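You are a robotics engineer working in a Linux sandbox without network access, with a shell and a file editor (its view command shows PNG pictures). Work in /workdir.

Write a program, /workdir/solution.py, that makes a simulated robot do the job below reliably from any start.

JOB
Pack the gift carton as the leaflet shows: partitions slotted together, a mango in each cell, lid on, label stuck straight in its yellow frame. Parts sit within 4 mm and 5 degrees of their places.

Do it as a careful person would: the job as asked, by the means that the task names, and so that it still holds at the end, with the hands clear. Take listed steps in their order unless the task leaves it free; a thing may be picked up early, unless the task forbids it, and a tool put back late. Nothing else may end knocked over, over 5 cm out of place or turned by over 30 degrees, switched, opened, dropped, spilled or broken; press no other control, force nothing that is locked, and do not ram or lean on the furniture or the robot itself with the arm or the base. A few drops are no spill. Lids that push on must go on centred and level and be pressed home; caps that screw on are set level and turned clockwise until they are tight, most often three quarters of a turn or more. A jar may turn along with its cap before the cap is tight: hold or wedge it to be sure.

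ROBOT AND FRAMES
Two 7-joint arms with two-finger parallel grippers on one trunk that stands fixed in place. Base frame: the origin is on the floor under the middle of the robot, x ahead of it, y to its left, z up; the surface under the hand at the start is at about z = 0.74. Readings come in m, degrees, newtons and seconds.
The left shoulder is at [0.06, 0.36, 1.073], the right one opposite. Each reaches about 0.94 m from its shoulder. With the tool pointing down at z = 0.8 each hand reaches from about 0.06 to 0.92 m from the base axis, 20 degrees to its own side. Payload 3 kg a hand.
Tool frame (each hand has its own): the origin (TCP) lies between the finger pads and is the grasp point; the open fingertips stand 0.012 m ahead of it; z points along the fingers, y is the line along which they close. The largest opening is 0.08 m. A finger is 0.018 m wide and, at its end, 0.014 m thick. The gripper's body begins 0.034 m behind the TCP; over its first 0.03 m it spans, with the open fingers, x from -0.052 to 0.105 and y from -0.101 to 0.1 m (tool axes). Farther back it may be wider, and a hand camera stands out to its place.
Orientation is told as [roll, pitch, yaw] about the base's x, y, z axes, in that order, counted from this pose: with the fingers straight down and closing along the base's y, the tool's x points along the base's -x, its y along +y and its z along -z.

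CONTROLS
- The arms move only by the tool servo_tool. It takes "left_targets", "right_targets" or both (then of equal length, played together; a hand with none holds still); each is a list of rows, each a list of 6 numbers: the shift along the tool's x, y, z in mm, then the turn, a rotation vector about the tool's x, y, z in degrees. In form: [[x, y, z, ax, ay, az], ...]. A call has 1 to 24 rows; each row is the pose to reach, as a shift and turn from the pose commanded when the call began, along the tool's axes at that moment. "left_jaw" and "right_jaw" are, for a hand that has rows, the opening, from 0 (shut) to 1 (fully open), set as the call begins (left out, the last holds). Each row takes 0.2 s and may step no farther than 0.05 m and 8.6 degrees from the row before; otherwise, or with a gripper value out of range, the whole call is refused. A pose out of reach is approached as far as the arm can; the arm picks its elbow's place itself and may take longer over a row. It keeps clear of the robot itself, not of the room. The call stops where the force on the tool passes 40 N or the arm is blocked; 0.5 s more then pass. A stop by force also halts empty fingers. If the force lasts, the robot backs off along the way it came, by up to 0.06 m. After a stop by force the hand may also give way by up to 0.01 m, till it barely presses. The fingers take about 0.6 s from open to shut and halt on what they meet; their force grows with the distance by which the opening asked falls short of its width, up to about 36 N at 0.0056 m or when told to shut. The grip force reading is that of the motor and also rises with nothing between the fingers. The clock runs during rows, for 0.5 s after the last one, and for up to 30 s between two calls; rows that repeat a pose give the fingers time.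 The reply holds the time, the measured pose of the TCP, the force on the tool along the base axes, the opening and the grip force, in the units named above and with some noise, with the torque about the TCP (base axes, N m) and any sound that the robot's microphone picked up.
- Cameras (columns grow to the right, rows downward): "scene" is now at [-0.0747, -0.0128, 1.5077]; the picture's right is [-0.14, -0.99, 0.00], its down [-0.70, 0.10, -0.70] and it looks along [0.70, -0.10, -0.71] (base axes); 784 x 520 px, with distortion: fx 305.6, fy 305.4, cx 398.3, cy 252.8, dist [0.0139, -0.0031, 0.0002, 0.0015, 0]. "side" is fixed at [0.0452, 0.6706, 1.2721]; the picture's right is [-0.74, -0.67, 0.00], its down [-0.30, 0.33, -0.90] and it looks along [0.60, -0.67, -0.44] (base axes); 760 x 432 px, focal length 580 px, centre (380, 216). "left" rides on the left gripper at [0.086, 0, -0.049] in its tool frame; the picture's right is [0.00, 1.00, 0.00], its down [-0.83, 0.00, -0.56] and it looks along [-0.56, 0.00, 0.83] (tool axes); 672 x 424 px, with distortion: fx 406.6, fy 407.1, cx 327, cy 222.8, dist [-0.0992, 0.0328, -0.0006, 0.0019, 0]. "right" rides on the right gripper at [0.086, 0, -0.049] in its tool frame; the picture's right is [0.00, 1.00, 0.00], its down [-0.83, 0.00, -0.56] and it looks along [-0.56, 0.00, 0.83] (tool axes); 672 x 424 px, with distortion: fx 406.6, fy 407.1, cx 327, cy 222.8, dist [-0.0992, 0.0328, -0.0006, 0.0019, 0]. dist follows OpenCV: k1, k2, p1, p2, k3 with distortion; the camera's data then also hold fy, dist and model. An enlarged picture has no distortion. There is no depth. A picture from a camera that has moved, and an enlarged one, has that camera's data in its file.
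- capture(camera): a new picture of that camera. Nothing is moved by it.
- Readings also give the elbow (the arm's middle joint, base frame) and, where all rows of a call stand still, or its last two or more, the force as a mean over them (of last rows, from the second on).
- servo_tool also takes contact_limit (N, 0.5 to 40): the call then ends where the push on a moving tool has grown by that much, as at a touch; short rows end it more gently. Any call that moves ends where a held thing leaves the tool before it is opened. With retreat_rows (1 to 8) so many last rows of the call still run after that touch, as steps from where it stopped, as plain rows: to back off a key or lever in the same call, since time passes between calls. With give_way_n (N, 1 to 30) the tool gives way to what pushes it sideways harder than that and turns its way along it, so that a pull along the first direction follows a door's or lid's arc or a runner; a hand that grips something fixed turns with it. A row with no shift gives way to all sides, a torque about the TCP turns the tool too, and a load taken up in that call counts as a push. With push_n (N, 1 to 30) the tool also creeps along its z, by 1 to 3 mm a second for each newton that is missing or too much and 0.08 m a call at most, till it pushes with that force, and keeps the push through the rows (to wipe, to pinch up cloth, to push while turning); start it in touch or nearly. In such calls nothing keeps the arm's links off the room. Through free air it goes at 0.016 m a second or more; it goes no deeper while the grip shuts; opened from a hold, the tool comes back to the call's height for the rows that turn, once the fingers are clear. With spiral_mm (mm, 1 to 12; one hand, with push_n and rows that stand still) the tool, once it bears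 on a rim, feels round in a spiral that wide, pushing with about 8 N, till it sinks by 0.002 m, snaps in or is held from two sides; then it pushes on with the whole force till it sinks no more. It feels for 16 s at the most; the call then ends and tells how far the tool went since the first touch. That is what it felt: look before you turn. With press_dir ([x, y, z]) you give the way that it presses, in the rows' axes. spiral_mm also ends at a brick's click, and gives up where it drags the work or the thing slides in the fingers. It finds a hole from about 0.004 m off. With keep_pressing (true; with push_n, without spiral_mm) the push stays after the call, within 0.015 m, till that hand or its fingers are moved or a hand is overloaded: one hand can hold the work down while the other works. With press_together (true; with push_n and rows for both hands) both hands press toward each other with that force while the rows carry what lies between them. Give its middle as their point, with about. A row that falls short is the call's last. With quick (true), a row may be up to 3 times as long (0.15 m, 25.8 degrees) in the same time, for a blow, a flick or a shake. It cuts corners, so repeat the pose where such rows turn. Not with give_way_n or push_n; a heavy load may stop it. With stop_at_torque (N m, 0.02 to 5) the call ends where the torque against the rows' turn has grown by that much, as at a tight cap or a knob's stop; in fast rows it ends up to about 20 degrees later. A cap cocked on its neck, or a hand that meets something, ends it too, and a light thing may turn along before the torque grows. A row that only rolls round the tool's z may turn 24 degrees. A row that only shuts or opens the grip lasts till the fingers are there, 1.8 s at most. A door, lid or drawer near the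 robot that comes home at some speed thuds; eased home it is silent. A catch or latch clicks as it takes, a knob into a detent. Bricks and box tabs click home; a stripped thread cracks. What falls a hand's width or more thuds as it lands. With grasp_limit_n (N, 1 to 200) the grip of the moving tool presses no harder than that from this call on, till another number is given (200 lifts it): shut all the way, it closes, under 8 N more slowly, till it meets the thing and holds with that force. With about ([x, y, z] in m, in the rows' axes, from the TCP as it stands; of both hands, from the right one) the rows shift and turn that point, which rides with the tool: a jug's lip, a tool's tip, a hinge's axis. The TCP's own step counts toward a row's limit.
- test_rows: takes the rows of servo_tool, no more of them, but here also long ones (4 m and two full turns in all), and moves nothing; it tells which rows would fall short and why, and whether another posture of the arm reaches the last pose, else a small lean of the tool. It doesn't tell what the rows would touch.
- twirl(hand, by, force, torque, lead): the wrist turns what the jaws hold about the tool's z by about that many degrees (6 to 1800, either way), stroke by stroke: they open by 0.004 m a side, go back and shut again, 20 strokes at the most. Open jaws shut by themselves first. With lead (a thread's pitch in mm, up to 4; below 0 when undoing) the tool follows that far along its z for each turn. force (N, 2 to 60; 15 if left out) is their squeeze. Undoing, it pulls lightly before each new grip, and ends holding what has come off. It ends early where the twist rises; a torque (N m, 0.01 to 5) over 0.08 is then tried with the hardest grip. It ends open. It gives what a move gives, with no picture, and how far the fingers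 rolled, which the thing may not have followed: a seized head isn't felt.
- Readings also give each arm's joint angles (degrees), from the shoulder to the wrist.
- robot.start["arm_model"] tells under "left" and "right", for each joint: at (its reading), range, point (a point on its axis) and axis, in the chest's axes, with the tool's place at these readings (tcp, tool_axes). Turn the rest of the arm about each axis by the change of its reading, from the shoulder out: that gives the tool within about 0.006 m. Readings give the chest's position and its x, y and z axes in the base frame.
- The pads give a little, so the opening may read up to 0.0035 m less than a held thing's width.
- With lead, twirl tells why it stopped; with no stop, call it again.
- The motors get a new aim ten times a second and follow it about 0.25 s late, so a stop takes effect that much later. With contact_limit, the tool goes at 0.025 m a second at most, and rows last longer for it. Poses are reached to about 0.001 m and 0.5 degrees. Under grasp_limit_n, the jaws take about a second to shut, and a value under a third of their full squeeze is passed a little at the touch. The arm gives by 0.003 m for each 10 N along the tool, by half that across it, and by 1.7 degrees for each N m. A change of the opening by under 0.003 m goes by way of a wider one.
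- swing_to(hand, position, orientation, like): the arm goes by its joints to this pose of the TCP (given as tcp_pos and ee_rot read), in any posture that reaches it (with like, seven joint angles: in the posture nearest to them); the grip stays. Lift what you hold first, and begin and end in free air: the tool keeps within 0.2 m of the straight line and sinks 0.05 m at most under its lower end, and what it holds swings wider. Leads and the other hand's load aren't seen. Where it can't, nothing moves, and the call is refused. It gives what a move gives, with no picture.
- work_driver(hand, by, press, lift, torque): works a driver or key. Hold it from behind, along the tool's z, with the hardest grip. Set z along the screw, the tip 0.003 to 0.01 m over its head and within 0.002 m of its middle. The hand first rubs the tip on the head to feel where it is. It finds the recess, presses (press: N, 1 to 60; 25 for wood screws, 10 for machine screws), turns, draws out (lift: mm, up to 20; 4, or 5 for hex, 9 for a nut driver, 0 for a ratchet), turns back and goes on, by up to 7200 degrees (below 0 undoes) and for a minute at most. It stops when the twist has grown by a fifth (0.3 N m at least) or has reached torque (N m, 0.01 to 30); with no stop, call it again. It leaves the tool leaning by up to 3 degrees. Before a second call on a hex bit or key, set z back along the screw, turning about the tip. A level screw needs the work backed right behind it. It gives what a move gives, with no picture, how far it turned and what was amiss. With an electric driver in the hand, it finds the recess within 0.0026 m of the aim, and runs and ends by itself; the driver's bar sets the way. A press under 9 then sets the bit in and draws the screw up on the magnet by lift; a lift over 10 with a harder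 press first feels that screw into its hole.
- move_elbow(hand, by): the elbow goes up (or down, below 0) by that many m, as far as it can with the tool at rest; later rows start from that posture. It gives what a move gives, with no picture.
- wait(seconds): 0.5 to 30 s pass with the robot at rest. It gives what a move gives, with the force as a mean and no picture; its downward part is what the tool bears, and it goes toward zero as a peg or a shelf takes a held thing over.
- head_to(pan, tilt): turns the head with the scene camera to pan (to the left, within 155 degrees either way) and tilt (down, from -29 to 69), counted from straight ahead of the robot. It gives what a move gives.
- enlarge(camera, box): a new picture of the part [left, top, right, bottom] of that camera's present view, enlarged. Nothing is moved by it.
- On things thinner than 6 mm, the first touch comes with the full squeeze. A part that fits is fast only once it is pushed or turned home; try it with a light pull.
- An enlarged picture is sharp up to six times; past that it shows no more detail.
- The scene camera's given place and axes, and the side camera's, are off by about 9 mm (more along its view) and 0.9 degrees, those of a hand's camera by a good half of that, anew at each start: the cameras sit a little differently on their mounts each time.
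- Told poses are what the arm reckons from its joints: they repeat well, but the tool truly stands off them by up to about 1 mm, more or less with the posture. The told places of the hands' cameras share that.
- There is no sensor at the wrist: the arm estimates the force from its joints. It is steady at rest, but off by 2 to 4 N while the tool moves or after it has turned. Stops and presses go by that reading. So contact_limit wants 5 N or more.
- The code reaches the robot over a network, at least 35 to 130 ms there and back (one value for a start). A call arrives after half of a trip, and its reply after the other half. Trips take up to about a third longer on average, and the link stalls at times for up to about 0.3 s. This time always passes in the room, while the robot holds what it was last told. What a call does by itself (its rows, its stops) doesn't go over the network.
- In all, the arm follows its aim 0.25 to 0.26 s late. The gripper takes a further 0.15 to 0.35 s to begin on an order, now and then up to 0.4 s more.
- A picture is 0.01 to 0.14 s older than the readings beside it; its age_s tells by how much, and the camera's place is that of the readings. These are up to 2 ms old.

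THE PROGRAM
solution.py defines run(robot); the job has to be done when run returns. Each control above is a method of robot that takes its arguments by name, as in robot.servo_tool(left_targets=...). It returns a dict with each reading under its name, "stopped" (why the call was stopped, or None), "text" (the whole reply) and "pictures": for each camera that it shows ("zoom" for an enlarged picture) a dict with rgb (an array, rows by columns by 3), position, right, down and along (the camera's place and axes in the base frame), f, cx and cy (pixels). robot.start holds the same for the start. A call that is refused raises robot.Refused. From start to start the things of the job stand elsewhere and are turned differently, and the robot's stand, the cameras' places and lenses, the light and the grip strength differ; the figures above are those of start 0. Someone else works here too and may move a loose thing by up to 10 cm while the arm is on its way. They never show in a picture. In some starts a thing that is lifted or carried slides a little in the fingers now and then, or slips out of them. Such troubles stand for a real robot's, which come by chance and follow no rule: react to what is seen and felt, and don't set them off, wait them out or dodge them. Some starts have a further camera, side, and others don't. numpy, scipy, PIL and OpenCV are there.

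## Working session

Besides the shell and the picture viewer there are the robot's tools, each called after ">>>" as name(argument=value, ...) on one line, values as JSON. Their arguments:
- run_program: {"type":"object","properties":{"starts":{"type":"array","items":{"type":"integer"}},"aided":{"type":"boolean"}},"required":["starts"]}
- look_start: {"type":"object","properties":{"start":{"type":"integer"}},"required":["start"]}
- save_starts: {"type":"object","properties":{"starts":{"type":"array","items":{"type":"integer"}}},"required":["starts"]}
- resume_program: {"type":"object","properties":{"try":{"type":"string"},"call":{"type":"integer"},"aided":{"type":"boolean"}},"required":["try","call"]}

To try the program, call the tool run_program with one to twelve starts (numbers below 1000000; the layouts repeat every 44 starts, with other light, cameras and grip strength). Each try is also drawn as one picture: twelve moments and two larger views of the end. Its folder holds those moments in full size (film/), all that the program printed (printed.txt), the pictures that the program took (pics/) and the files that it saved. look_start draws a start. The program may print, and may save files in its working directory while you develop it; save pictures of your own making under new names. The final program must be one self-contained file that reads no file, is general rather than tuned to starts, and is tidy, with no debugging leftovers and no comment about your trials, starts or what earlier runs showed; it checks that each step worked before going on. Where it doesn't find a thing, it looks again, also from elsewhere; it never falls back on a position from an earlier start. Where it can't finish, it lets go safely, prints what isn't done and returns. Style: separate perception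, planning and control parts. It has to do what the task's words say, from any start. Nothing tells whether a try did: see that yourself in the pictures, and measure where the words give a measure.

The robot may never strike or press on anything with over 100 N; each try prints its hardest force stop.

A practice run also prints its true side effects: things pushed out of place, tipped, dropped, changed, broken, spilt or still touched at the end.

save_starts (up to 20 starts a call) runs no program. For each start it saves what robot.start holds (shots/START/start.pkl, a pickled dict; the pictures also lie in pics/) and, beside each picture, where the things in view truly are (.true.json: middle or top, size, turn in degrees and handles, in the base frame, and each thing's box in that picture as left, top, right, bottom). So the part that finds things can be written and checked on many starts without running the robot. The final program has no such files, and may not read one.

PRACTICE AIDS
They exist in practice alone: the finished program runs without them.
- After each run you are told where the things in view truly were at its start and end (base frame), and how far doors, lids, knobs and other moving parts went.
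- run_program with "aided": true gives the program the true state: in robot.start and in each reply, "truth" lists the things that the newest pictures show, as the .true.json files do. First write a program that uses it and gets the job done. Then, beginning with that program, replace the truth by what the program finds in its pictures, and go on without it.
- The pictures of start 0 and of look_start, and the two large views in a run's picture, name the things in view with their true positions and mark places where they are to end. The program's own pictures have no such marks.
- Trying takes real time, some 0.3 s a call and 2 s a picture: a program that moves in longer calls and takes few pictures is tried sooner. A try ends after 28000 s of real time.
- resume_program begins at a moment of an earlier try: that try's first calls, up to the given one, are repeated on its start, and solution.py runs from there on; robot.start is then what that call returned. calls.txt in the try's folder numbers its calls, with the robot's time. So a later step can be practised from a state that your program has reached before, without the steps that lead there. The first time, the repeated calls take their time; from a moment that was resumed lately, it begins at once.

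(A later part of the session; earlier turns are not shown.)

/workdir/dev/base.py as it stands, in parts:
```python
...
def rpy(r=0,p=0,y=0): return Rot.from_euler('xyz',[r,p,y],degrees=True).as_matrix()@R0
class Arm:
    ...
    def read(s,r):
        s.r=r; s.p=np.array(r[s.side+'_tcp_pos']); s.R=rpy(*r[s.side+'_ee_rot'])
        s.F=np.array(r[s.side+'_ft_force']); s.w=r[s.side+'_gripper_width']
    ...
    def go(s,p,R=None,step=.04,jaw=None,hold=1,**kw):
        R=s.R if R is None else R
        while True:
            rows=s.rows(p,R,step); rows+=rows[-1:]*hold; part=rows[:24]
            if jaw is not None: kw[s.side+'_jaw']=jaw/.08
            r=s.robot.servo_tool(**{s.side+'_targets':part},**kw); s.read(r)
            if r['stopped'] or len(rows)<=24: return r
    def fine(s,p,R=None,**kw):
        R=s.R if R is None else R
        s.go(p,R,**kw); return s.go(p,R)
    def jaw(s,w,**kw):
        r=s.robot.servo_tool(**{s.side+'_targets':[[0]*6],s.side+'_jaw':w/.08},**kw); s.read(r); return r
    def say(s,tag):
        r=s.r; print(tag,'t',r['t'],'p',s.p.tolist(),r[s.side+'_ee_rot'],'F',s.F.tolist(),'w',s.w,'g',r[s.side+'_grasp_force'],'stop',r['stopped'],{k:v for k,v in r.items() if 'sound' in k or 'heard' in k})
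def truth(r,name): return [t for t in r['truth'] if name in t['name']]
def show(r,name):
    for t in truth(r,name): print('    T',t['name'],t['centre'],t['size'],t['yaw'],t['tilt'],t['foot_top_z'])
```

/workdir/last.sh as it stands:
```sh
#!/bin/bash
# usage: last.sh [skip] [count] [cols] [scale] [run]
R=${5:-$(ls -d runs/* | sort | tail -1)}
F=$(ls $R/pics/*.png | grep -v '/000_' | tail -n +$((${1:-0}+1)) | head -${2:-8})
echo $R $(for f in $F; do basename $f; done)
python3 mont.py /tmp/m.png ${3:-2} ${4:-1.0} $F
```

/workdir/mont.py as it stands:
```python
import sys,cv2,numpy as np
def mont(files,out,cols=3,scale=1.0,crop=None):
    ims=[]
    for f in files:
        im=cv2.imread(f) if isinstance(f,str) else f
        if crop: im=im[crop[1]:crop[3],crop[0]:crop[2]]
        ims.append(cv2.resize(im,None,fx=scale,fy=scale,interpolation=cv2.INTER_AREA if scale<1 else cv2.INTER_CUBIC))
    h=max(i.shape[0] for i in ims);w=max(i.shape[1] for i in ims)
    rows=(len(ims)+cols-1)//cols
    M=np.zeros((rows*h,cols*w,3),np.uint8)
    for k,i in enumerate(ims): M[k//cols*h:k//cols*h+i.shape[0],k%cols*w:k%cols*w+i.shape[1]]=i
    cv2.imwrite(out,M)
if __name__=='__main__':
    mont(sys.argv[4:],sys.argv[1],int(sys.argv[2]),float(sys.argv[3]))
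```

View /tmp/m.png

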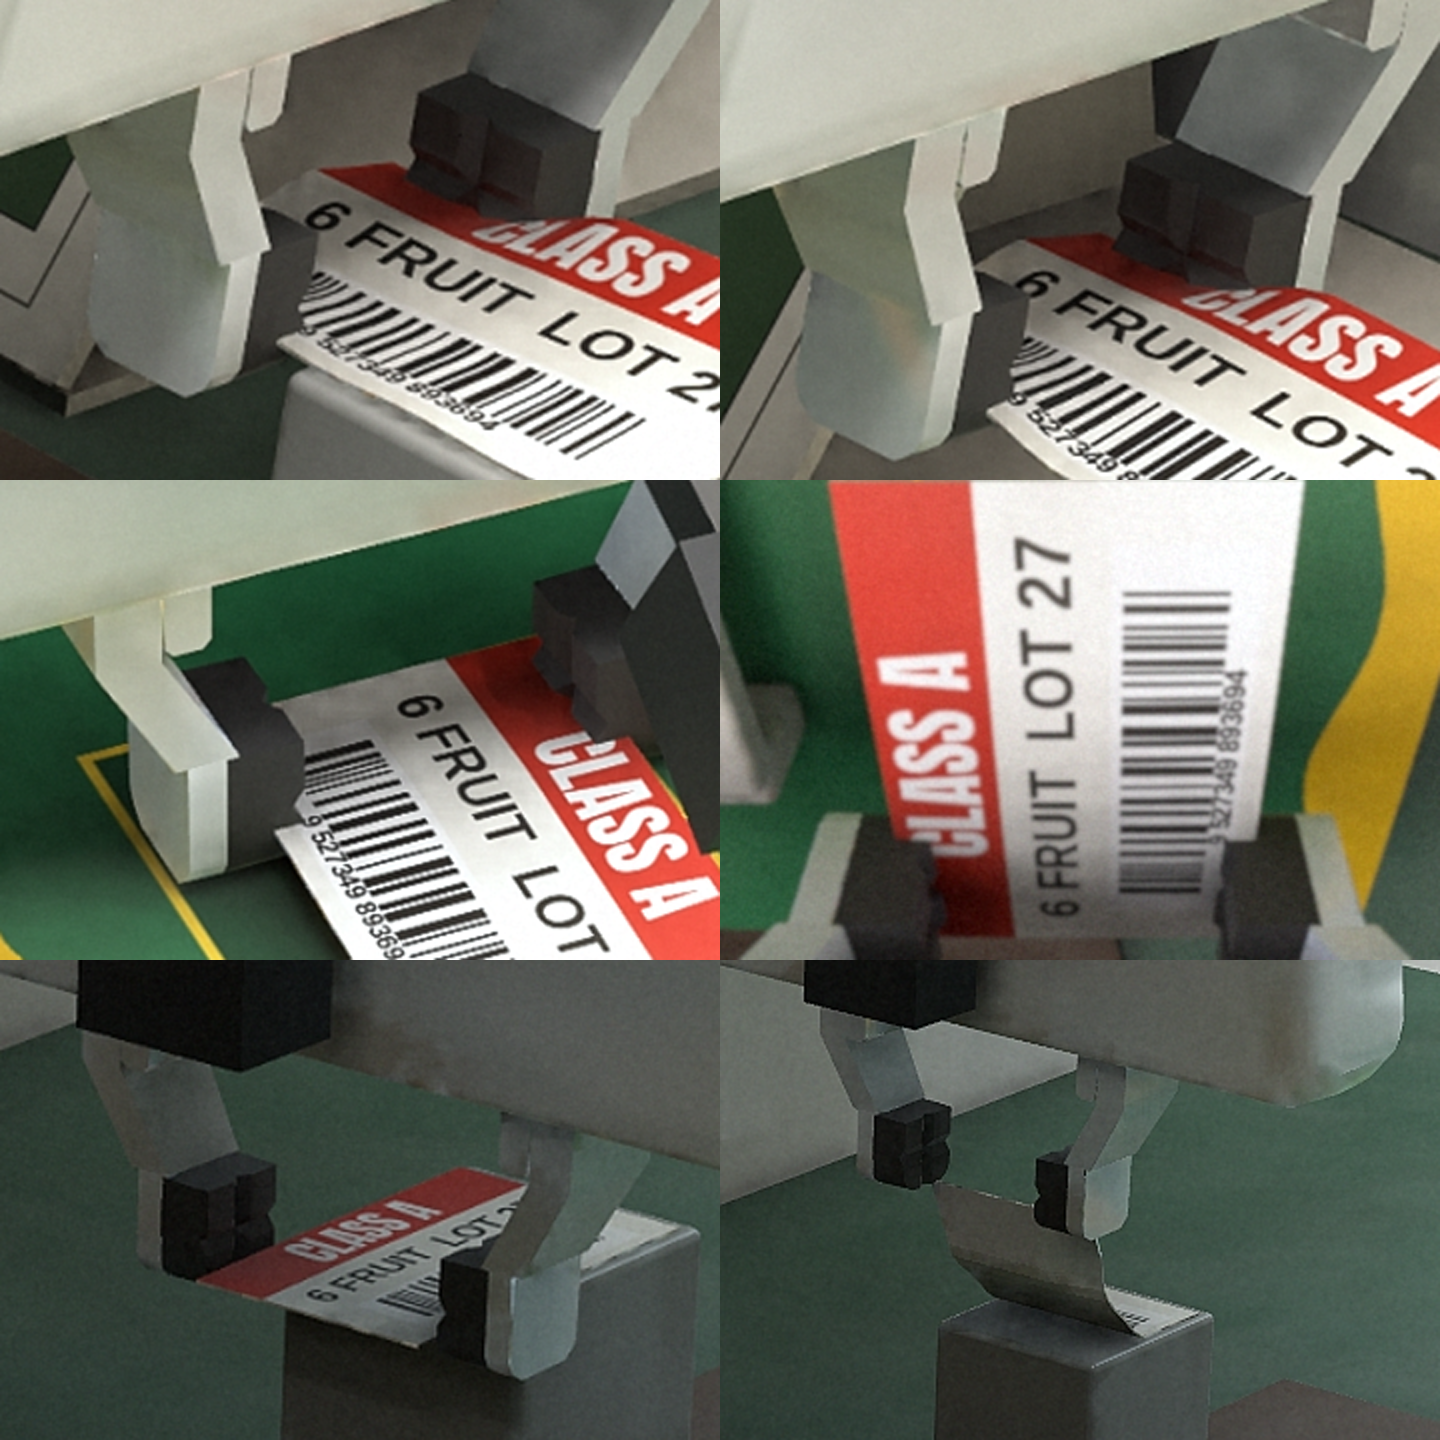

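```bash
cd /workdir; cat >> dev/base.py <<'E'
def proj(p,P):
    q=np.array([p['right'],p['down'],p['along']])@(np.array(P)-p['position'])
    return np.array([p['cx'],p['cy']])+p['f']*q[:2]/q[2]
def zoom(robot,P,half=.08,cam='side'):
    p=robot.start['pictures'][cam]; c=proj(p,P); h=p['f']*half/np.linalg.norm(np.array(P)-p['position'])
    try: return robot.enlarge(camera=cam,box=[int(c[0]-h*1.5),int(c[1]-h),int(c[0]+h*1.5),int(c[1]+h)])
    except robot.Refused as e: print(e)
E
cat > dev/e1.py <<'E'
def run(robot):
    L=Arm(robot,'left'); A=Arm(robot,'right')
    lab=np.array(truth(robot.start,'label')[0]['centre'])
    lid=truth(robot.start,'lid')[0]; ya=lid['yaw']+90; u=np.array([math.cos(math.radians(ya)),math.sin(math.radians(ya)),0]); v=np.array([-u[1],u[0],0])
    W,dz={-99:(.024,.007),-100:(.030,.005),-78:(0,.007)}[int(lid['yaw'])]
    fr=np.array(lid['centre'])-.062*u; fr[2]=.777
    g=lab+[0,.021,0]
    R=rpy(0,0,90)
    A.go(g+[0,0,.08],R,jaw=.052)
    A.fine(g+[0,0,dz],R); A.say('at')
    r=A.jaw(W,grasp_limit_n=3); A.say('closed'); r=robot.wait(seconds=1.5); A.read(r); A.say('closed'); show(r,'label')
    zoom(robot,g,.05)
    r=A.go(g+[0,-.008,.045],R,step=.005); A.say('up'); show(r,'label')
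    zoom(robot,A.p,.05)
    R=rpy(0,0,90+ya); q=fr+.021*v
    r=A.go(q+[0,0,.09],R); 
    r=A.fine(q+[0,0,.035],R); A.say('over'); show(r,'label')
    robot.capture(camera='right')
    r=A.go(q+[0,0,.0125],R,step=.004); A.say('down'); show(r,'label')
    robot.capture(camera='right')
    r=A.jaw(.055); A.say('open'); show(r,'label')
    robot.capture(camera='right')
    r=A.go(q+[0,0,.05],R,step=.01); A.say('up'); show(r,'label')
    robot.capture(camera='right')
    zoom(robot,q,.05)
    A.jaw(0,grasp_limit_n=200)
    for d in (-.022,0,.022):
        A.go(fr+d*v+[0,0,.02],R); r=A.go(fr+d*v+[0,0,.005],R,step=.002,contact_limit=6); show(r,'label'); 
        A.go(fr+d*v+[0,0,.02],R)
    r=A.go(q+[0,0,.06],R,jaw=.08); show(r,'label')
    zoom(robot,q,.05)
E
cat dev/base.py dev/e1.py > solution.py
```

```text
(no output)
```

>>> run_program(starts=[5,10,13], aided=true)

```text
start 5: the program ran to its end; ended at 38 s after 31 calls; force stops 0; side effects: none; picture: runs/008_start5/film.png
truly, at the start (base frame, m): two-slot partition middle [0.695, 0.055, 0.774], turned 0.0 degrees; one-slot partition middle [0.695, 0.09, 0.774], turned 0.0 degrees; one-slot partition middle [0.695, 0.125, 0.774], turned 0.0 degrees; gift mango middle [0.585, 0.195, 0.773], turned 2.0 degrees; gift mango middle [0.586, 0.294, 0.773], turned 175.0 degrees; gift mango middle [0.7, 0.202, 0.772], turned -4.0 degrees; gift mango middle [0.703, 0.285, 0.773], turned 1.0 degrees; gift mango middle [0.821, 0.204, 0.773], turned -178.0 degrees; gift mango middle [0.82, 0.285, 0.773], turned -4.0 degrees; carton lid middle [0.557, -0.424, 0.774], turned -99.0 degrees; class label middle [0.847, -0.41, 0.808], turned -90.0 degrees; folded orange t-shirt middle [0.694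, 0.507, 0.769], turned -89.0 degrees; folded orange t-shirt middle [0.688, 0.513, 0.75], turned -91.0 degrees; gift carton middle [0.695, -0.11, 0.779], turned -90.0 degrees; gift carton board middle [0.695, -0.11, 0.774], turned -90.0 degrees
truly, at the end (base frame, m): two-slot partition middle [0.695, 0.055, 0.774], turned 0.0 degrees; one-slot partition middle [0.695, 0.09, 0.774], turned 0.0 degrees; one-slot partition middle [0.695, 0.125, 0.774], turned 0.0 degrees; gift mango middle [0.585, 0.195, 0.773], turned 2.0 degrees; gift mango middle [0.586, 0.294, 0.773], turned 175.0 degrees; gift mango middle [0.7, 0.202, 0.772], turned -4.0 degrees; gift mango middle [0.703, 0.285, 0.773], turned 1.0 degrees; gift mango middle [0.821, 0.204, 0.773], turned -178.0 degrees; gift mango middle [0.82, 0.285, 0.773], turned -4.0 degrees; carton lid middle [0.557, -0.424, 0.774], turned -99.0 degrees; class label middle [0.847, -0.41, 0.808], turned -90.0 degrees; folded orange t-shirt middle [0.694, 0.507, 0.769], turned -89.0 degrees; folded orange t-shirt middle [0.688, 0.513, 0.75], turned -91.0 degrees; gift carton board middle [0.695, -0.11, 0.774], turned -90.0 degrees; gift carton middle [0.695, -0.11, 0.779], turned -90.0 degrees
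at t 5.7 p [0.8477, -0.3891, 0.8151] [-0.1, -0.1, 90.0] F [0.6, 5.4, -1.7] w 0.0519 g 0.1 stop None {}
closed t 7.5 p [0.8472, -0.3885, 0.815] [0.4, 0.2, 90.0] F [-2.4, 4.5, -2.5] w 0.044 g 2.3 stop None {}
closed t 9.6 p [0.8472, -0.3885, 0.815] [0.4, 0.2, 90.0] F [-2.5, 4.6, -2.5] w 0.044 g 1.8 stop None {}
    T class label [0.847, -0.41, 0.808] [0.07, 0.044, 0.0] -90.0 0 [0.807, 0.809]
up t 10.9 p [0.8468, -0.3904, 0.8225] [0.1, 0.1, 89.9] F [1.6, 5.2, -2.4] w 0.0411 g 1.3 stop stopped in row 3 (right hand): the held thing left the tool; the commanded pose is now the measured one {}
    T class label [0.847, -0.41, 0.808] [0.07, 0.044, 0.0] -90.0 0 [0.808, 0.809]
over t 17.6 p [0.4993, -0.3934, 0.8119] [-0.3, 0.1, 81.0] F [1.0, 4.7, -2.5] w 0.026 g 0.0 stop None {}
    T class label [0.847, -0.41, 0.808] [0.07, 0.044, 0.0] -90.0 0 [0.808, 0.809]
down t 20.5 p [0.4987, -0.3939, 0.7897] [0.3, -0.4, 81.0] F [-0.1, 5.0, -2.7] w 0.0249 g 0.0 stop None {}
    T class label [0.847, -0.41, 0.808] [0.07, 0.044, 0.0] -90.0 0 [0.808, 0.809]
open t 21.6 p [0.4987, -0.3939, 0.7897] [0.3, -0.4, 81.0] F [-0.1, 5.0, -2.6] w 0.055 g 0.0 stop None {}
    T class label [0.847, -0.41, 0.808] [0.07, 0.044, 0.0] -90.0 0 [0.808, 0.809]
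up t 23.4 p [0.4985, -0.3933, 0.8271] [-0.2, 0.1, 81.0] F [1.6, 5.3, -3.6] w 0.055 g 0.1 stop None {}
    T class label [0.847, -0.41, 0.808] [0.07, 0.044, 0.0] -90.0 0 [0.808, 0.809]
    T class label [0.847, -0.41, 0.808] [0.07, 0.044, 0.0] -90.0 0 [0.808, 0.809]
    T class label [0.847, -0.41, 0.808] [0.07, 0.044, 0.0] -90.0 0 [0.808, 0.809]
    T class label [0.847, -0.41, 0.808] [0.07, 0.044, 0.0] -90.0 0 [0.808, 0.809]
    T class label [0.847, -0.41, 0.808] [0.07, 0.044, 0.0] -90.0 0 [0.808, 0.809]

start 10: the program ran to its end; ended at 36 s after 31 calls; force stops 0; side effects: none; picture: runs/008_start10/film.png
truly, at the start (base frame, m): two-slot partition middle [0.695, 0.055, 0.774], turned 0.0 degrees; one-slot partition middle [0.695, 0.09, 0.774], turned 0.0 degrees; one-slot partition middle [0.695, 0.125, 0.774], turned 0.0 degrees; gift mango middle [0.585, 0.195, 0.773], turned 2.0 degrees; gift mango middle [0.586, 0.294, 0.773], turned 175.0 degrees; gift mango middle [0.7, 0.202, 0.772], turned -4.0 degrees; gift mango middle [0.703, 0.285, 0.773], turned 1.0 degrees; gift mango middle [0.821, 0.204, 0.773], turned -178.0 degrees; gift mango middle [0.82, 0.285, 0.773], turned -4.0 degrees; carton lid middle [0.636, -0.444, 0.774], turned -100.0 degrees; class label middle [0.847, -0.41, 0.808], turned -90.0 degrees; gift carton middle [0.695, -0.11, 0.779], turned -90.0 degrees; gift carton board middle [0.695, -0.11, 0.774], turned -90.0 degrees; folded orange t-shirt middle [0.694, 0.507, 0.769], turned -89.0 degrees
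truly, at the end (base frame, m): two-slot partition middle [0.695, 0.055, 0.774], turned 0.0 degrees; one-slot partition middle [0.695, 0.09, 0.774], turned 0.0 degrees; one-slot partition middle [0.695, 0.125, 0.774], turned 0.0 degrees; gift mango middle [0.585, 0.195, 0.773], turned 2.0 degrees; gift mango middle [0.586, 0.294, 0.773], turned 175.0 degrees; gift mango middle [0.7, 0.202, 0.772], turned -4.0 degrees; gift mango middle [0.703, 0.285, 0.773], turned 1.0 degrees; gift mango middle [0.821, 0.204, 0.773], turned -178.0 degrees; gift mango middle [0.82, 0.285, 0.773], turned -4.0 degrees; carton lid middle [0.636, -0.444, 0.774], turned -100.0 degrees; class label middle [0.847, -0.41, 0.808], turned -90.0 degrees; gift carton board middle [0.695, -0.11, 0.774], turned -90.0 degrees; gift carton middle [0.695, -0.11, 0.779], turned -90.0 degrees; folded orange t-shirt middle [0.694, 0.507, 0.769], turned -89.0 degrees
at t 5.6 p [0.8475, -0.3885, 0.8137] [0.3, -0.3, 89.6] F [1.1, 3.7, -2.0] w 0.0521 g 0.1 stop None {}
closed t 7.6 p [0.8468, -0.3884, 0.8135] [0.3, -0.3, 89.6] F [-1.9, 4.3, -0.9] w 0.0439 g 1.9 stop None {}
closed t 9.7 p [0.8468, -0.3883, 0.8136] [0.3, -0.3, 89.6] F [-2.2, 4.1, -1.1] w 0.0439 g 2.3 stop None {}
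    T class label [0.847, -0.41, 0.808] [0.07, 0.044, 0.0] -90.0 0 [0.808, 0.809]
up t 11.0 p [0.8476, -0.39, 0.8216] [0.2, 0.0, 89.5] F [1.3, 2.9, -0.1] w 0.041 g 0.4 stop stopped in row 3 (right hand): the held thing left the tool; the commanded pose is now the measured one {}
    T class label [0.847, -0.41, 0.81] [0.07, 0.044, 0.0] -90.0 0 [0.802, 0.817]
over t 15.6 p [0.5782, -0.4132, 0.8115] [0.2, -0.3, 79.7] F [0.3, 3.6, -0.9] w 0.0293 g 0.1 stop None {}
    T class label [0.847, -0.41, 0.808] [0.07, 0.044, 0.0] -90.0 0 [0.808, 0.809]
down t 17.7 p [0.5785, -0.4125, 0.7897] [-0.1, 0.0, 80.1] F [0.1, 2.9, -1.8] w 0.0293 g 0.0 stop None {}
    T class label [0.847, -0.41, 0.808] [0.07, 0.044, 0.0] -90.0 0 [0.808, 0.809]
open t 19.0 p [0.5785, -0.4125, 0.7896] [-0.1, 0.0, 80.1] F [-0.6, 2.5, -1.7] w 0.0552 g 0.0 stop None {}
    T class label [0.847, -0.41, 0.808] [0.07, 0.044, 0.0] -90.0 0 [0.808, 0.809]
up t 20.7 p [0.5787, -0.4126, 0.8265] [-0.1, 0.0, 80.1] F [0.4, 3.3, -2.9] w 0.0552 g 0.1 stop None {}
    T class label [0.847, -0.41, 0.808] [0.07, 0.044, 0.0] -90.0 0 [0.808, 0.809]
    T class label [0.847, -0.41, 0.808] [0.07, 0.044, 0.0] -90.0 0 [0.808, 0.809]
    T class label [0.847, -0.41, 0.808] [0.07, 0.044, 0.0] -90.0 0 [0.808, 0.809]
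    T class label [0.847, -0.41, 0.808] [0.07, 0.044, 0.0] -90.0 0 [0.808, 0.809]
    T class label [0.847, -0.41, 0.808] [0.07, 0.044, 0.0] -90.0 0 [0.808, 0.809]

start 13: the program ran to its end; ended at 36 s after 31 calls; force stops 0; side effects: none; picture: runs/008_start13/film.png
truly, at the start (base frame, m): two-slot partition middle [0.645, 0.105, 0.774], turned 0.0 degrees; one-slot partition middle [0.645, 0.14, 0.774], turned 0.0 degrees; one-slot partition middle [0.645, 0.175, 0.774], turned 0.0 degrees; gift mango middle [0.535, 0.245, 0.773], turned 2.0 degrees; gift mango middle [0.536, 0.344, 0.773], turned 175.0 degrees; gift mango middle [0.65, 0.252, 0.772], turned -4.0 degrees; gift mango middle [0.653, 0.335, 0.773], turned 1.0 degrees; gift mango middle [0.771, 0.255, 0.773], turned -178.0 degrees; gift mango middle [0.77, 0.336, 0.773], turned -4.0 degrees; carton lid middle [0.533, -0.363, 0.774], turned -78.0 degrees; class label middle [0.797, -0.36, 0.808], turned -90.0 degrees; gift carton middle [0.645, -0.06, 0.779], turned -90.0 degrees; gift carton board middle [0.645, -0.06, 0.774], turned -90.0 degrees; gift carton leaflet middle [0.943, -0.087, 0.873], turned -91.0 degrees; folded orange t-shirt middle [0.643, 0.558, 0.769], turned -89.0 degrees; folded orange t-shirt middle [0.637, 0.563, 0.75], turned -91.0 degrees
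truly, at the end (base frame, m): two-slot partition middle [0.645, 0.105, 0.774], turned 0.0 degrees; one-slot partition middle [0.645, 0.14, 0.774], turned 0.0 degrees; one-slot partition middle [0.645, 0.175, 0.774], turned 0.0 degrees; gift mango middle [0.535, 0.245, 0.773], turned 2.0 degrees; gift mango middle [0.536, 0.344, 0.773], turned 175.0 degrees; gift mango middle [0.65, 0.252, 0.772], turned -4.0 degrees; gift mango middle [0.653, 0.335, 0.773], turned 1.0 degrees; gift mango middle [0.771, 0.255, 0.773], turned -178.0 degrees; gift mango middle [0.77, 0.336, 0.773], turned -4.0 degrees; carton lid middle [0.533, -0.363, 0.774], turned -78.0 degrees; class label middle [0.797, -0.36, 0.808], turned -90.0 degrees; gift carton board middle [0.645, -0.06, 0.774], turned -90.0 degrees; gift carton middle [0.645, -0.06, 0.779], turned -90.0 degrees; folded orange t-shirt middle [0.643, 0.558, 0.769], turned -89.0 degrees; folded orange t-shirt middle [0.637, 0.563, 0.75], turned -91.0 degrees
at t 5.5 p [0.7972, -0.3394, 0.8146] [-0.1, -0.2, 90.2] F [3.7, -3.7, 2.1] w 0.0521 g 0.0 stop None {}
closed t 7.3 p [0.7969, -0.3391, 0.8145] [-0.1, -0.2, 90.2] F [2.3, -3.7, 1.3] w 0.0441 g 2.8 stop None {}
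closed t 9.3 p [0.7969, -0.3391, 0.8146] [-0.1, -0.2, 90.2] F [2.0, -3.6, 1.1] w 0.0441 g 3.1 stop None {}
    T class label [0.797, -0.36, 0.808] [0.07, 0.044, 0.0] -90.0 0 [0.808, 0.809]
up t 10.5 p [0.7967, -0.3398, 0.8221] [-0.2, -0.3, 90.1] F [4.9, -3.5, 0.9] w 0.0422 g 0.0 stop stopped in row 3 (right hand): the held thing left the tool; the commanded pose is now the measured one {}
    T class label [0.797, -0.36, 0.808] [0.07, 0.044, 0.0] -90.0 0 [0.807, 0.809]
over t 17.4 p [0.4675, -0.3554, 0.8116] [0.1, 0.1, 102.0] F [4.1, -4.7, 0.8] w 0.0006 g 0.0 stop None {}
    T class label [0.797, -0.36, 0.808] [0.07, 0.044, 0.0] -90.0 0 [0.807, 0.809]
down t 19.4 p [0.4679, -0.356, 0.7895] [0.1, 0.1, 102.0] F [4.8, -4.2, 2.3] w 0.0006 g 0.0 stop None {}
    T class label [0.797, -0.36, 0.808] [0.07, 0.044, 0.0] -90.0 0 [0.807, 0.809]
open t 20.6 p [0.4679, -0.3559, 0.7896] [0.1, 0.1, 102.0] F [4.5, -4.1, 2.2] w 0.0554 g 0.0 stop None {}
    T class label [0.797, -0.36, 0.808] [0.07, 0.044, 0.0] -90.0 0 [0.807, 0.809]
up t 22.2 p [0.4683, -0.3551, 0.8268] [0.1, 0.1, 102.0] F [4.1, -4.5, 0.8] w 0.0554 g 0.1 stop None {}
    T class label [0.797, -0.36, 0.808] [0.07, 0.044, 0.0] -90.0 0 [0.807, 0.809]
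    T class label [0.797, -0.36, 0.808] [0.07, 0.044, 0.0] -90.0 0 [0.807, 0.809]
    T class label [0.797, -0.36, 0.808] [0.07, 0.044, 0.0] -90.0 0 [0.807, 0.809]
    T class label [0.797, -0.36, 0.808] [0.07, 0.044, 0.0] -90.0 0 [0.807, 0.809]
    T class label [0.797, -0.36, 0.808] [0.07, 0.044, 0.0] -90.0 0 [0.807, 0.809]
```

```bash
cd /workdir; for r in $(ls -d runs/* | sort | tail -3); do echo $r; cut -c1-170 $r/printed.txt; done; python3 mont.py /tmp/m.png 4 0.6 $(for r in $(ls -d runs/* | sort | tail -3); do ls $r/pics/*.png | grep -v /000_; done)
```

```text
runs/008_start10
at t 5.6 p [0.8475, -0.3885, 0.8137] [0.3, -0.3, 89.6] F [1.1, 3.7, -2.0] w 0.0521 g 0.1 stop None {}
closed t 7.6 p [0.8468, -0.3884, 0.8135] [0.3, -0.3, 89.6] F [-1.9, 4.3, -0.9] w 0.0439 g 1.9 stop None {}
closed t 9.7 p [0.8468, -0.3883, 0.8136] [0.3, -0.3, 89.6] F [-2.2, 4.1, -1.1] w 0.0439 g 2.3 stop None {}
    T class label [0.847, -0.41, 0.808] [0.07, 0.044, 0.0] -90.0 0 [0.808, 0.809]
up t 11.0 p [0.8476, -0.39, 0.8216] [0.2, 0.0, 89.5] F [1.3, 2.9, -0.1] w 0.041 g 0.4 stop stopped in row 3 (right hand): the held thing left the tool; the commanded pose
    T class label [0.847, -0.41, 0.81] [0.07, 0.044, 0.0] -90.0 0 [0.802, 0.817]
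over t 15.6 p [0.5782, -0.4132, 0.8115] [0.2, -0.3, 79.7] F [0.3, 3.6, -0.9] w 0.0293 g 0.1 stop None {}
    T class label [0.847, -0.41, 0.808] [0.07, 0.044, 0.0] -90.0 0 [0.808, 0.809]
down t 17.7 p [0.5785, -0.4125, 0.7897] [-0.1, 0.0, 80.1] F [0.1, 2.9, -1.8] w 0.0293 g 0.0 stop None {}
    T class label [0.847, -0.41, 0.808] [0.07, 0.044, 0.0] -90.0 0 [0.808, 0.809]
open t 19.0 p [0.5785, -0.4125, 0.7896] [-0.1, 0.0, 80.1] F [-0.6, 2.5, -1.7] w 0.0552 g 0.0 stop None {}
    T class label [0.847, -0.41, 0.808] [0.07, 0.044, 0.0] -90.0 0 [0.808, 0.809]
up t 20.7 p [0.5787, -0.4126, 0.8265] [-0.1, 0.0, 80.1] F [0.4, 3.3, -2.9] w 0.0552 g 0.1 stop None {}
    T class label [0.847, -0.41, 0.808] [0.07, 0.044, 0.0] -90.0 0 [0.808, 0.809]
    T class label [0.847, -0.41, 0.808] [0.07, 0.044, 0.0] -90.0 0 [0.808, 0.809]
    T class label [0.847, -0.41, 0.808] [0.07, 0.044, 0.0] -90.0 0 [0.808, 0.809]
    T class label [0.847, -0.41, 0.808] [0.07, 0.044, 0.0] -90.0 0 [0.808, 0.809]
    T class label [0.847, -0.41, 0.808] [0.07, 0.044, 0.0] -90.0 0 [0.808, 0.809]
runs/008_start13
at t 5.5 p [0.7972, -0.3394, 0.8146] [-0.1, -0.2, 90.2] F [3.7, -3.7, 2.1] w 0.0521 g 0.0 stop None {}
closed t 7.3 p [0.7969, -0.3391, 0.8145] [-0.1, -0.2, 90.2] F [2.3, -3.7, 1.3] w 0.0441 g 2.8 stop None {}
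closed t 9.3 p [0.7969, -0.3391, 0.8146] [-0.1, -0.2, 90.2] F [2.0, -3.6, 1.1] w 0.0441 g 3.1 stop None {}
    T class label [0.797, -0.36, 0.808] [0.07, 0.044, 0.0] -90.0 0 [0.808, 0.809]
up t 10.5 p [0.7967, -0.3398, 0.8221] [-0.2, -0.3, 90.1] F [4.9, -3.5, 0.9] w 0.0422 g 0.0 stop stopped in row 3 (right hand): the held thing left the tool; the commanded
    T class label [0.797, -0.36, 0.808] [0.07, 0.044, 0.0] -90.0 0 [0.807, 0.809]
over t 17.4 p [0.4675, -0.3554, 0.8116] [0.1, 0.1, 102.0] F [4.1, -4.7, 0.8] w 0.0006 g 0.0 stop None {}
    T class label [0.797, -0.36, 0.808] [0.07, 0.044, 0.0] -90.0 0 [0.807, 0.809]
down t 19.4 p [0.4679, -0.356, 0.7895] [0.1, 0.1, 102.0] F [4.8, -4.2, 2.3] w 0.0006 g 0.0 stop None {}
    T class label [0.797, -0.36, 0.808] [0.07, 0.044, 0.0] -90.0 0 [0.807, 0.809]
open t 20.6 p [0.4679, -0.3559, 0.7896] [0.1, 0.1, 102.0] F [4.5, -4.1, 2.2] w 0.0554 g 0.0 stop None {}
    T class label [0.797, -0.36, 0.808] [0.07, 0.044, 0.0] -90.0 0 [0.807, 0.809]
up t 22.2 p [0.4683, -0.3551, 0.8268] [0.1, 0.1, 102.0] F [4.1, -4.5, 0.8] w 0.0554 g 0.1 stop None {}
    T class label [0.797, -0.36, 0.808] [0.07, 0.044, 0.0] -90.0 0 [0.807, 0.809]
    T class label [0.797, -0.36, 0.808] [0.07, 0.044, 0.0] -90.0 0 [0.807, 0.809]
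    T class label [0.797, -0.36, 0.808] [0.07, 0.044, 0.0] -90.0 0 [0.807, 0.809]
    T class label [0.797, -0.36, 0.808] [0.07, 0.044, 0.0] -90.0 0 [0.807, 0.809]
    T class label [0.797, -0.36, 0.808] [0.07, 0.044, 0.0] -90.0 0 [0.807, 0.809]
runs/008_start5
at t 5.7 p [0.8477, -0.3891, 0.8151] [-0.1, -0.1, 90.0] F [0.6, 5.4, -1.7] w 0.0519 g 0.1 stop None {}
closed t 7.5 p [0.8472, -0.3885, 0.815] [0.4, 0.2, 90.0] F [-2.4, 4.5, -2.5] w 0.044 g 2.3 stop None {}
closed t 9.6 p [0.8472, -0.3885, 0.815] [0.4, 0.2, 90.0] F [-2.5, 4.6, -2.5] w 0.044 g 1.8 stop None {}
    T class label [0.847, -0.41, 0.808] [0.07, 0.044, 0.0] -90.0 0 [0.807, 0.809]
up t 10.9 p [0.8468, -0.3904, 0.8225] [0.1, 0.1, 89.9] F [1.6, 5.2, -2.4] w 0.0411 g 1.3 stop stopped in row 3 (right hand): the held thing left the tool; the commanded p
    T class label [0.847, -0.41, 0.808] [0.07, 0.044, 0.0] -90.0 0 [0.808, 0.809]
over t 17.6 p [0.4993, -0.3934, 0.8119] [-0.3, 0.1, 81.0] F [1.0, 4.7, -2.5] w 0.026 g 0.0 stop None {}
    T class label [0.847, -0.41, 0.808] [0.07, 0.044, 0.0] -90.0 0 [0.808, 0.809]
down t 20.5 p [0.4987, -0.3939, 0.7897] [0.3, -0.4, 81.0] F [-0.1, 5.0, -2.7] w 0.0249 g 0.0 stop None {}
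    T class label [0.847, -0.41, 0.808] [0.07, 0.044, 0.0] -90.0 0 [0.808, 0.809]
open t 21.6 p [0.4987, -0.3939, 0.7897] [0.3, -0.4, 81.0] F [-0.1, 5.0, -2.6] w 0.055 g 0.0 stop None {}
    T class label [0.847, -0.41, 0.808] [0.07, 0.044, 0.0] -90.0 0 [0.808, 0.809]
up t 23.4 p [0.4985, -0.3933, 0.8271] [-0.2, 0.1, 81.0] F [1.6, 5.3, -3.6] w 0.055 g 0.1 stop None {}
    T class label [0.847, -0.41, 0.808] [0.07, 0.044, 0.0] -90.0 0 [0.808, 0.809]
    T class label [0.847, -0.41, 0.808] [0.07, 0.044, 0.0] -90.0 0 [0.808, 0.809]
    T class label [0.847, -0.41, 0.808] [0.07, 0.044, 0.0] -90.0 0 [0.808, 0.809]
    T class label [0.847, -0.41, 0.808] [0.07, 0.044, 0.0] -90.0 0 [0.808, 0.809]
    T class label [0.847, -0.41, 0.808] [0.07, 0.044, 0.0] -90.0 0 [0.808, 0.809]
```

View /tmp/m.png

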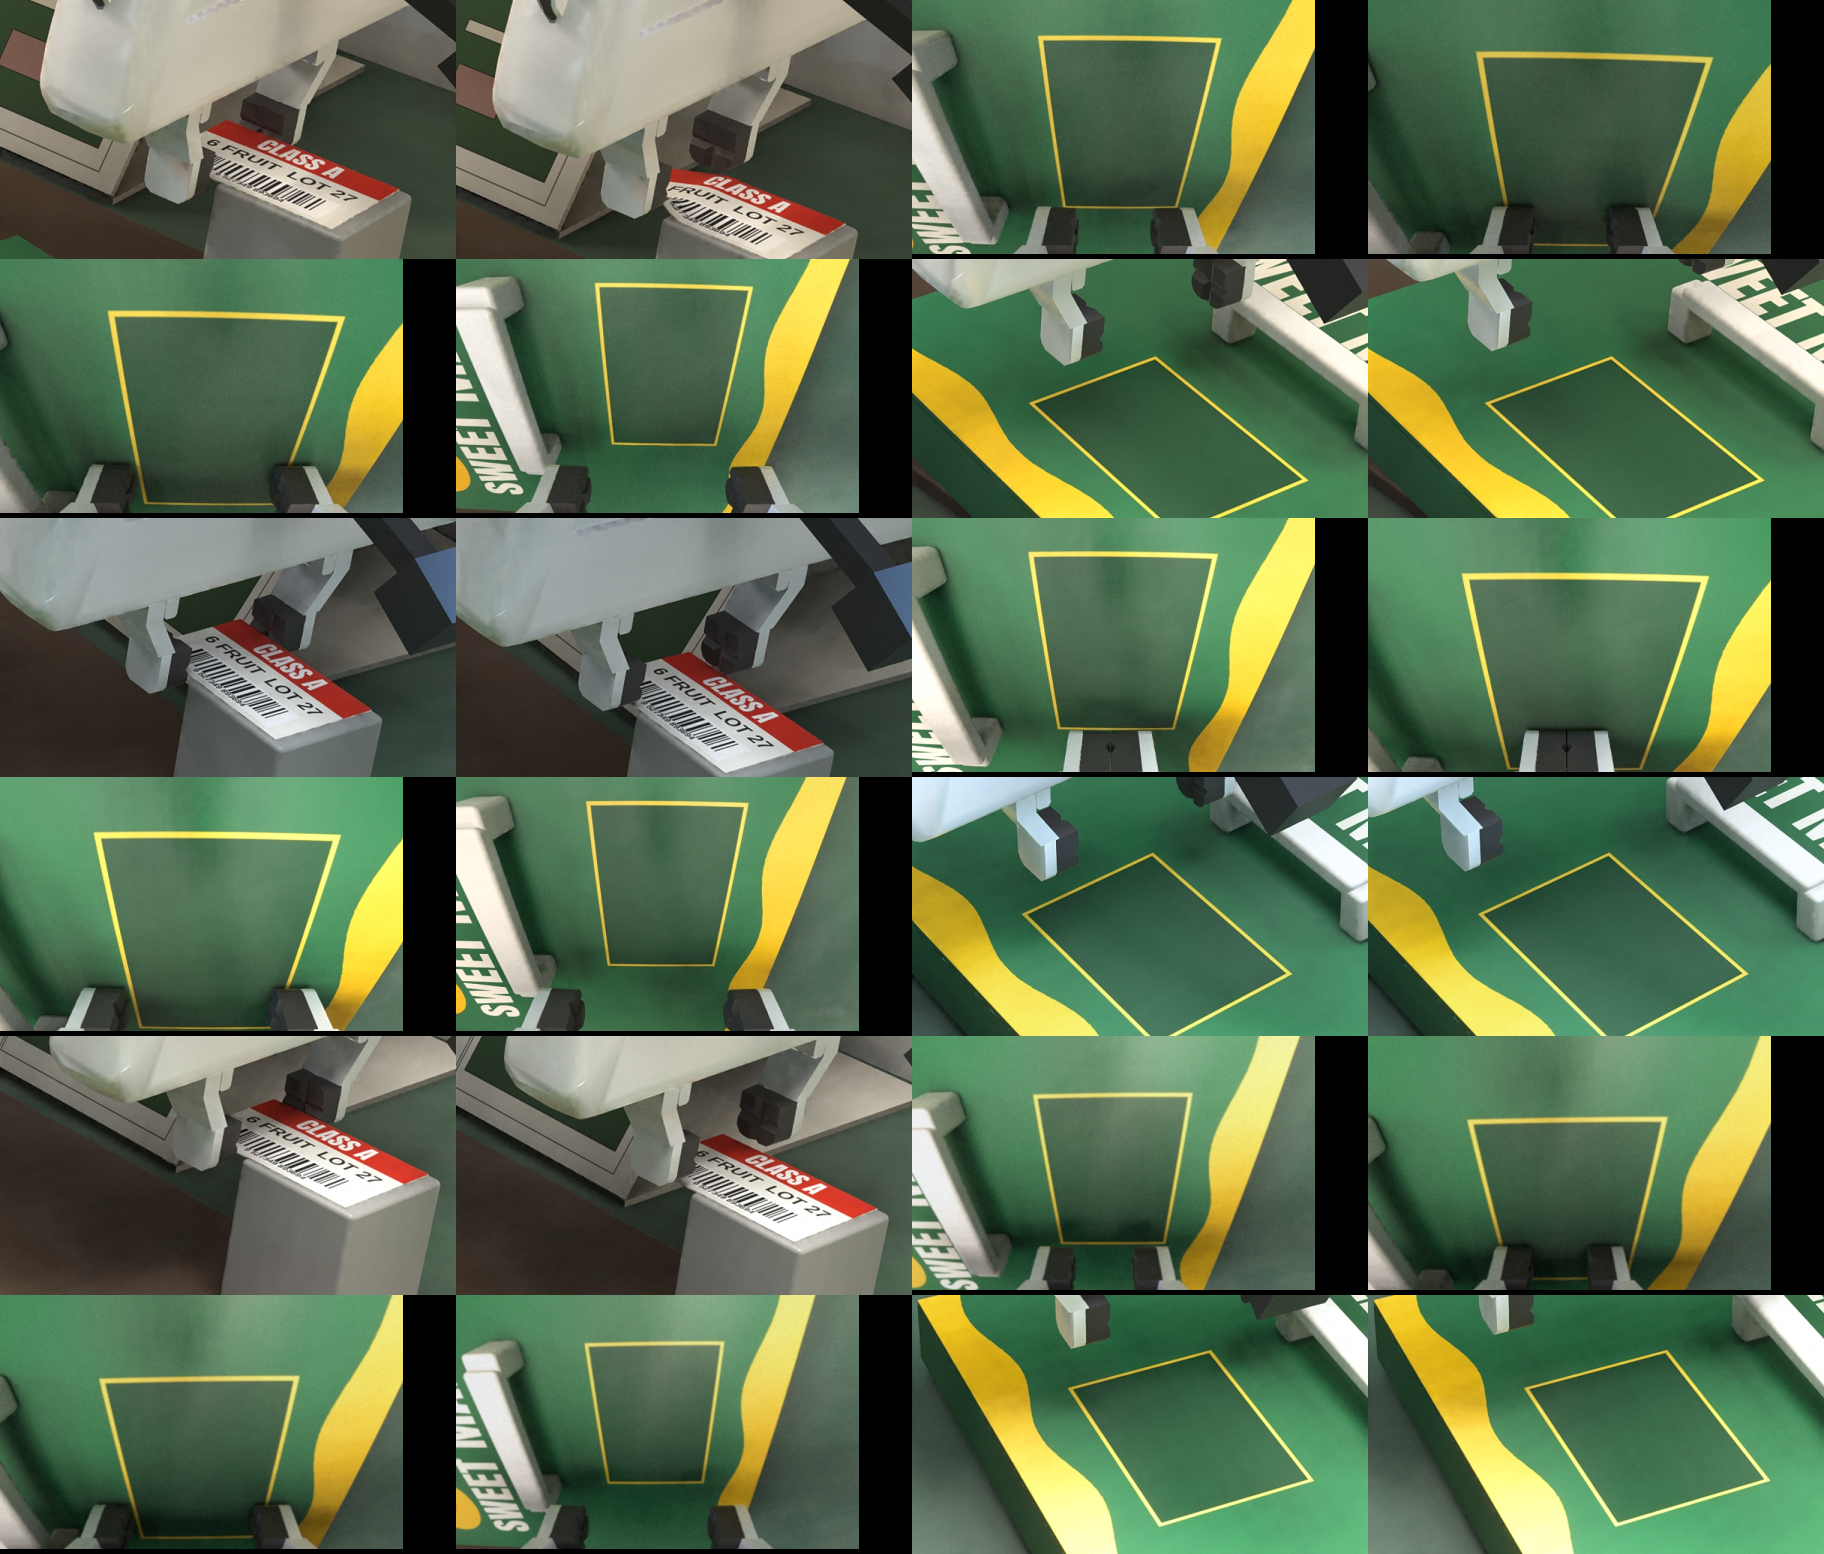

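```bash
cd /workdir; cat > dev/e1.py <<'E'
def run(robot):
    L=Arm(robot,'left'); A=Arm(robot,'right')
    lab=np.array(truth(robot.start,'label')[0]['centre'])
    lid=truth(robot.start,'lid')[0]; ya=lid['yaw']+90; u=np.array([math.cos(math.radians(ya)),math.sin(math.radians(ya)),0]); v=np.array([-u[1],u[0],0])
    fr=np.array(lid['centre'])-.062*u; fr[2]=.777
    o=lab+[0,.010,0]
    R=rpy(-35,0,0); t=R[:,2]; n=-R[:,1]
    def tcp(ey,ez,w): return o+np.array([0,ey,ez])/1000+.006*t+w/2*n
    w=.040
    A.go(tcp(32,60,w),R,jaw=w)
    A.fine(tcp(32,-3,w),R,step=.02); A.say('at'); robot.capture(camera='right')
    A.go(tcp(20,-3,w),R,step=.004); robot.capture(camera='right')
    r=A.go(tcp(18,8,w),R,step=.003); show(r,'label'); robot.capture(camera='right')
    r=A.go(tcp(14,18,w),R,step=.003); show(r,'label'); robot.capture(camera='right')
    for w in (.03,.02,.01,0):
        A.go(tcp(14,18,w),R,step=.003,hold=0); r=A.jaw(w,grasp_limit_n=15)
    A.say('closed'); show(r,'label'); robot.capture(camera='right')
    zoom(robot,A.p,.05)
    r=A.go(A.p+[0,-.02,.05],R,step=.005); A.say('up'); show(r,'label'); robot.capture(camera='right')
    zoom(robot,A.p,.06)
    r=A.go(fr+[0,0,.1],rpy(-35,0,ya)); A.say('over'); show(r,'label'); robot.capture(camera='right')
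    zoom(robot,A.p,.06)
E
cat dev/base.py dev/e1.py > solution.py
```

```text
(no output)
```

>>> run_program(starts=[13], aided=true)

```text
start 13: the program ran to its end; ended at 28 s after 26 calls; force stops 0; side effects: carton label is still touched; picture: runs/009_start13/film.png
truly, at the start (base frame, m): two-slot partition middle [0.645, 0.105, 0.774], turned 0.0 degrees; one-slot partition middle [0.645, 0.14, 0.774], turned 0.0 degrees; one-slot partition middle [0.645, 0.175, 0.774], turned 0.0 degrees; gift mango middle [0.535, 0.245, 0.773], turned 2.0 degrees; gift mango middle [0.536, 0.344, 0.773], turned 175.0 degrees; gift mango middle [0.65, 0.252, 0.772], turned -4.0 degrees; gift mango middle [0.653, 0.335, 0.773], turned 1.0 degrees; gift mango middle [0.771, 0.255, 0.773], turned -178.0 degrees; gift mango middle [0.77, 0.336, 0.773], turned -4.0 degrees; carton lid middle [0.533, -0.363, 0.774], turned -78.0 degrees; class label middle [0.797, -0.36, 0.808], turned -90.0 degrees; gift carton middle [0.645, -0.06, 0.779], turned -90.0 degrees; gift carton board middle [0.645, -0.06, 0.774], turned -90.0 degrees; gift carton leaflet middle [0.943, -0.087, 0.873], turned -91.0 degrees; folded orange t-shirt middle [0.643, 0.558, 0.769], turned -89.0 degrees; folded orange t-shirt middle [0.637, 0.563, 0.75], turned -91.0 degrees
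truly, at the end (base frame, m): two-slot partition middle [0.645, 0.105, 0.774], turned 0.0 degrees; one-slot partition middle [0.645, 0.14, 0.774], turned 0.0 degrees; one-slot partition middle [0.645, 0.175, 0.774], turned 0.0 degrees; gift mango middle [0.535, 0.245, 0.773], turned 2.0 degrees; gift mango middle [0.536, 0.344, 0.773], turned 175.0 degrees; gift mango middle [0.65, 0.252, 0.772], turned -4.0 degrees; gift mango middle [0.653, 0.335, 0.773], turned 1.0 degrees; gift mango middle [0.771, 0.255, 0.773], turned -178.0 degrees; gift mango middle [0.77, 0.336, 0.773], turned -4.0 degrees; carton lid middle [0.533, -0.363, 0.774], turned -78.0 degrees; class label middle [0.475, -0.39, 0.856], turned -77.0 degrees; gift carton board middle [0.645, -0.06, 0.774], turned -90.0 degrees; gift carton middle [0.645, -0.06, 0.779], turned -90.0 degrees; folded orange t-shirt middle [0.643, 0.558, 0.769], turned -89.0 degrees; folded orange t-shirt middle [0.637, 0.563, 0.75], turned -91.0 degrees
at t 4.7 p [0.7969, -0.3374, 0.8117] [-34.9, -0.2, -0.1] F [2.2, 0.1, -1.8] w 0.0399 g 0.1 stop None {}
    T class label [0.797, -0.361, 0.814] [0.07, 0.044, 0.0] -90.0 0 [0.808, 0.819]
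    T class label [0.797, -0.367, 0.819] [0.07, 0.044, 0.0] -90.0 0 [0.808, 0.831]
closed t 21.1 p [0.797, -0.34, 0.8204] [-34.9, 0.3, -0.1] F [0.9, -1.5, -2.6] w 0.0004 g 27.8 stop None {}
    T class label [0.797, -0.365, 0.818] [0.07, 0.044, 0.0] -90.0 1 [0.808, 0.828]
up t 24.2 p [0.7975, -0.359, 0.8707] [-35.4, -0.1, 0.0] F [0.6, -1.1, -1.3] w 0.0004 g 27.7 stop None {}
    T class label [0.797, -0.373, 0.849] [0.07, 0.044, 0.0] -89.0 57 [0.82, 0.879]
over t 27.6 p [0.4724, -0.3767, 0.8772] [-34.8, -0.1, 12.2] F [1.9, -1.7, -1.1] w 0.0004 g 27.9 stop None {}
    T class label [0.475, -0.39, 0.856] [0.07, 0.044, 0.0] -77.0 58 [0.826, 0.886]
```

```bash
cd /workdir; ./last.sh 0 12 3 0.75
```

```text
runs/009_start13 004_right.png 007_right.png 009_right.png 011_right.png 022_right.png 023_zoom.png 026_right.png 027_zoom.png 029_right.png 030_zoom.png
```

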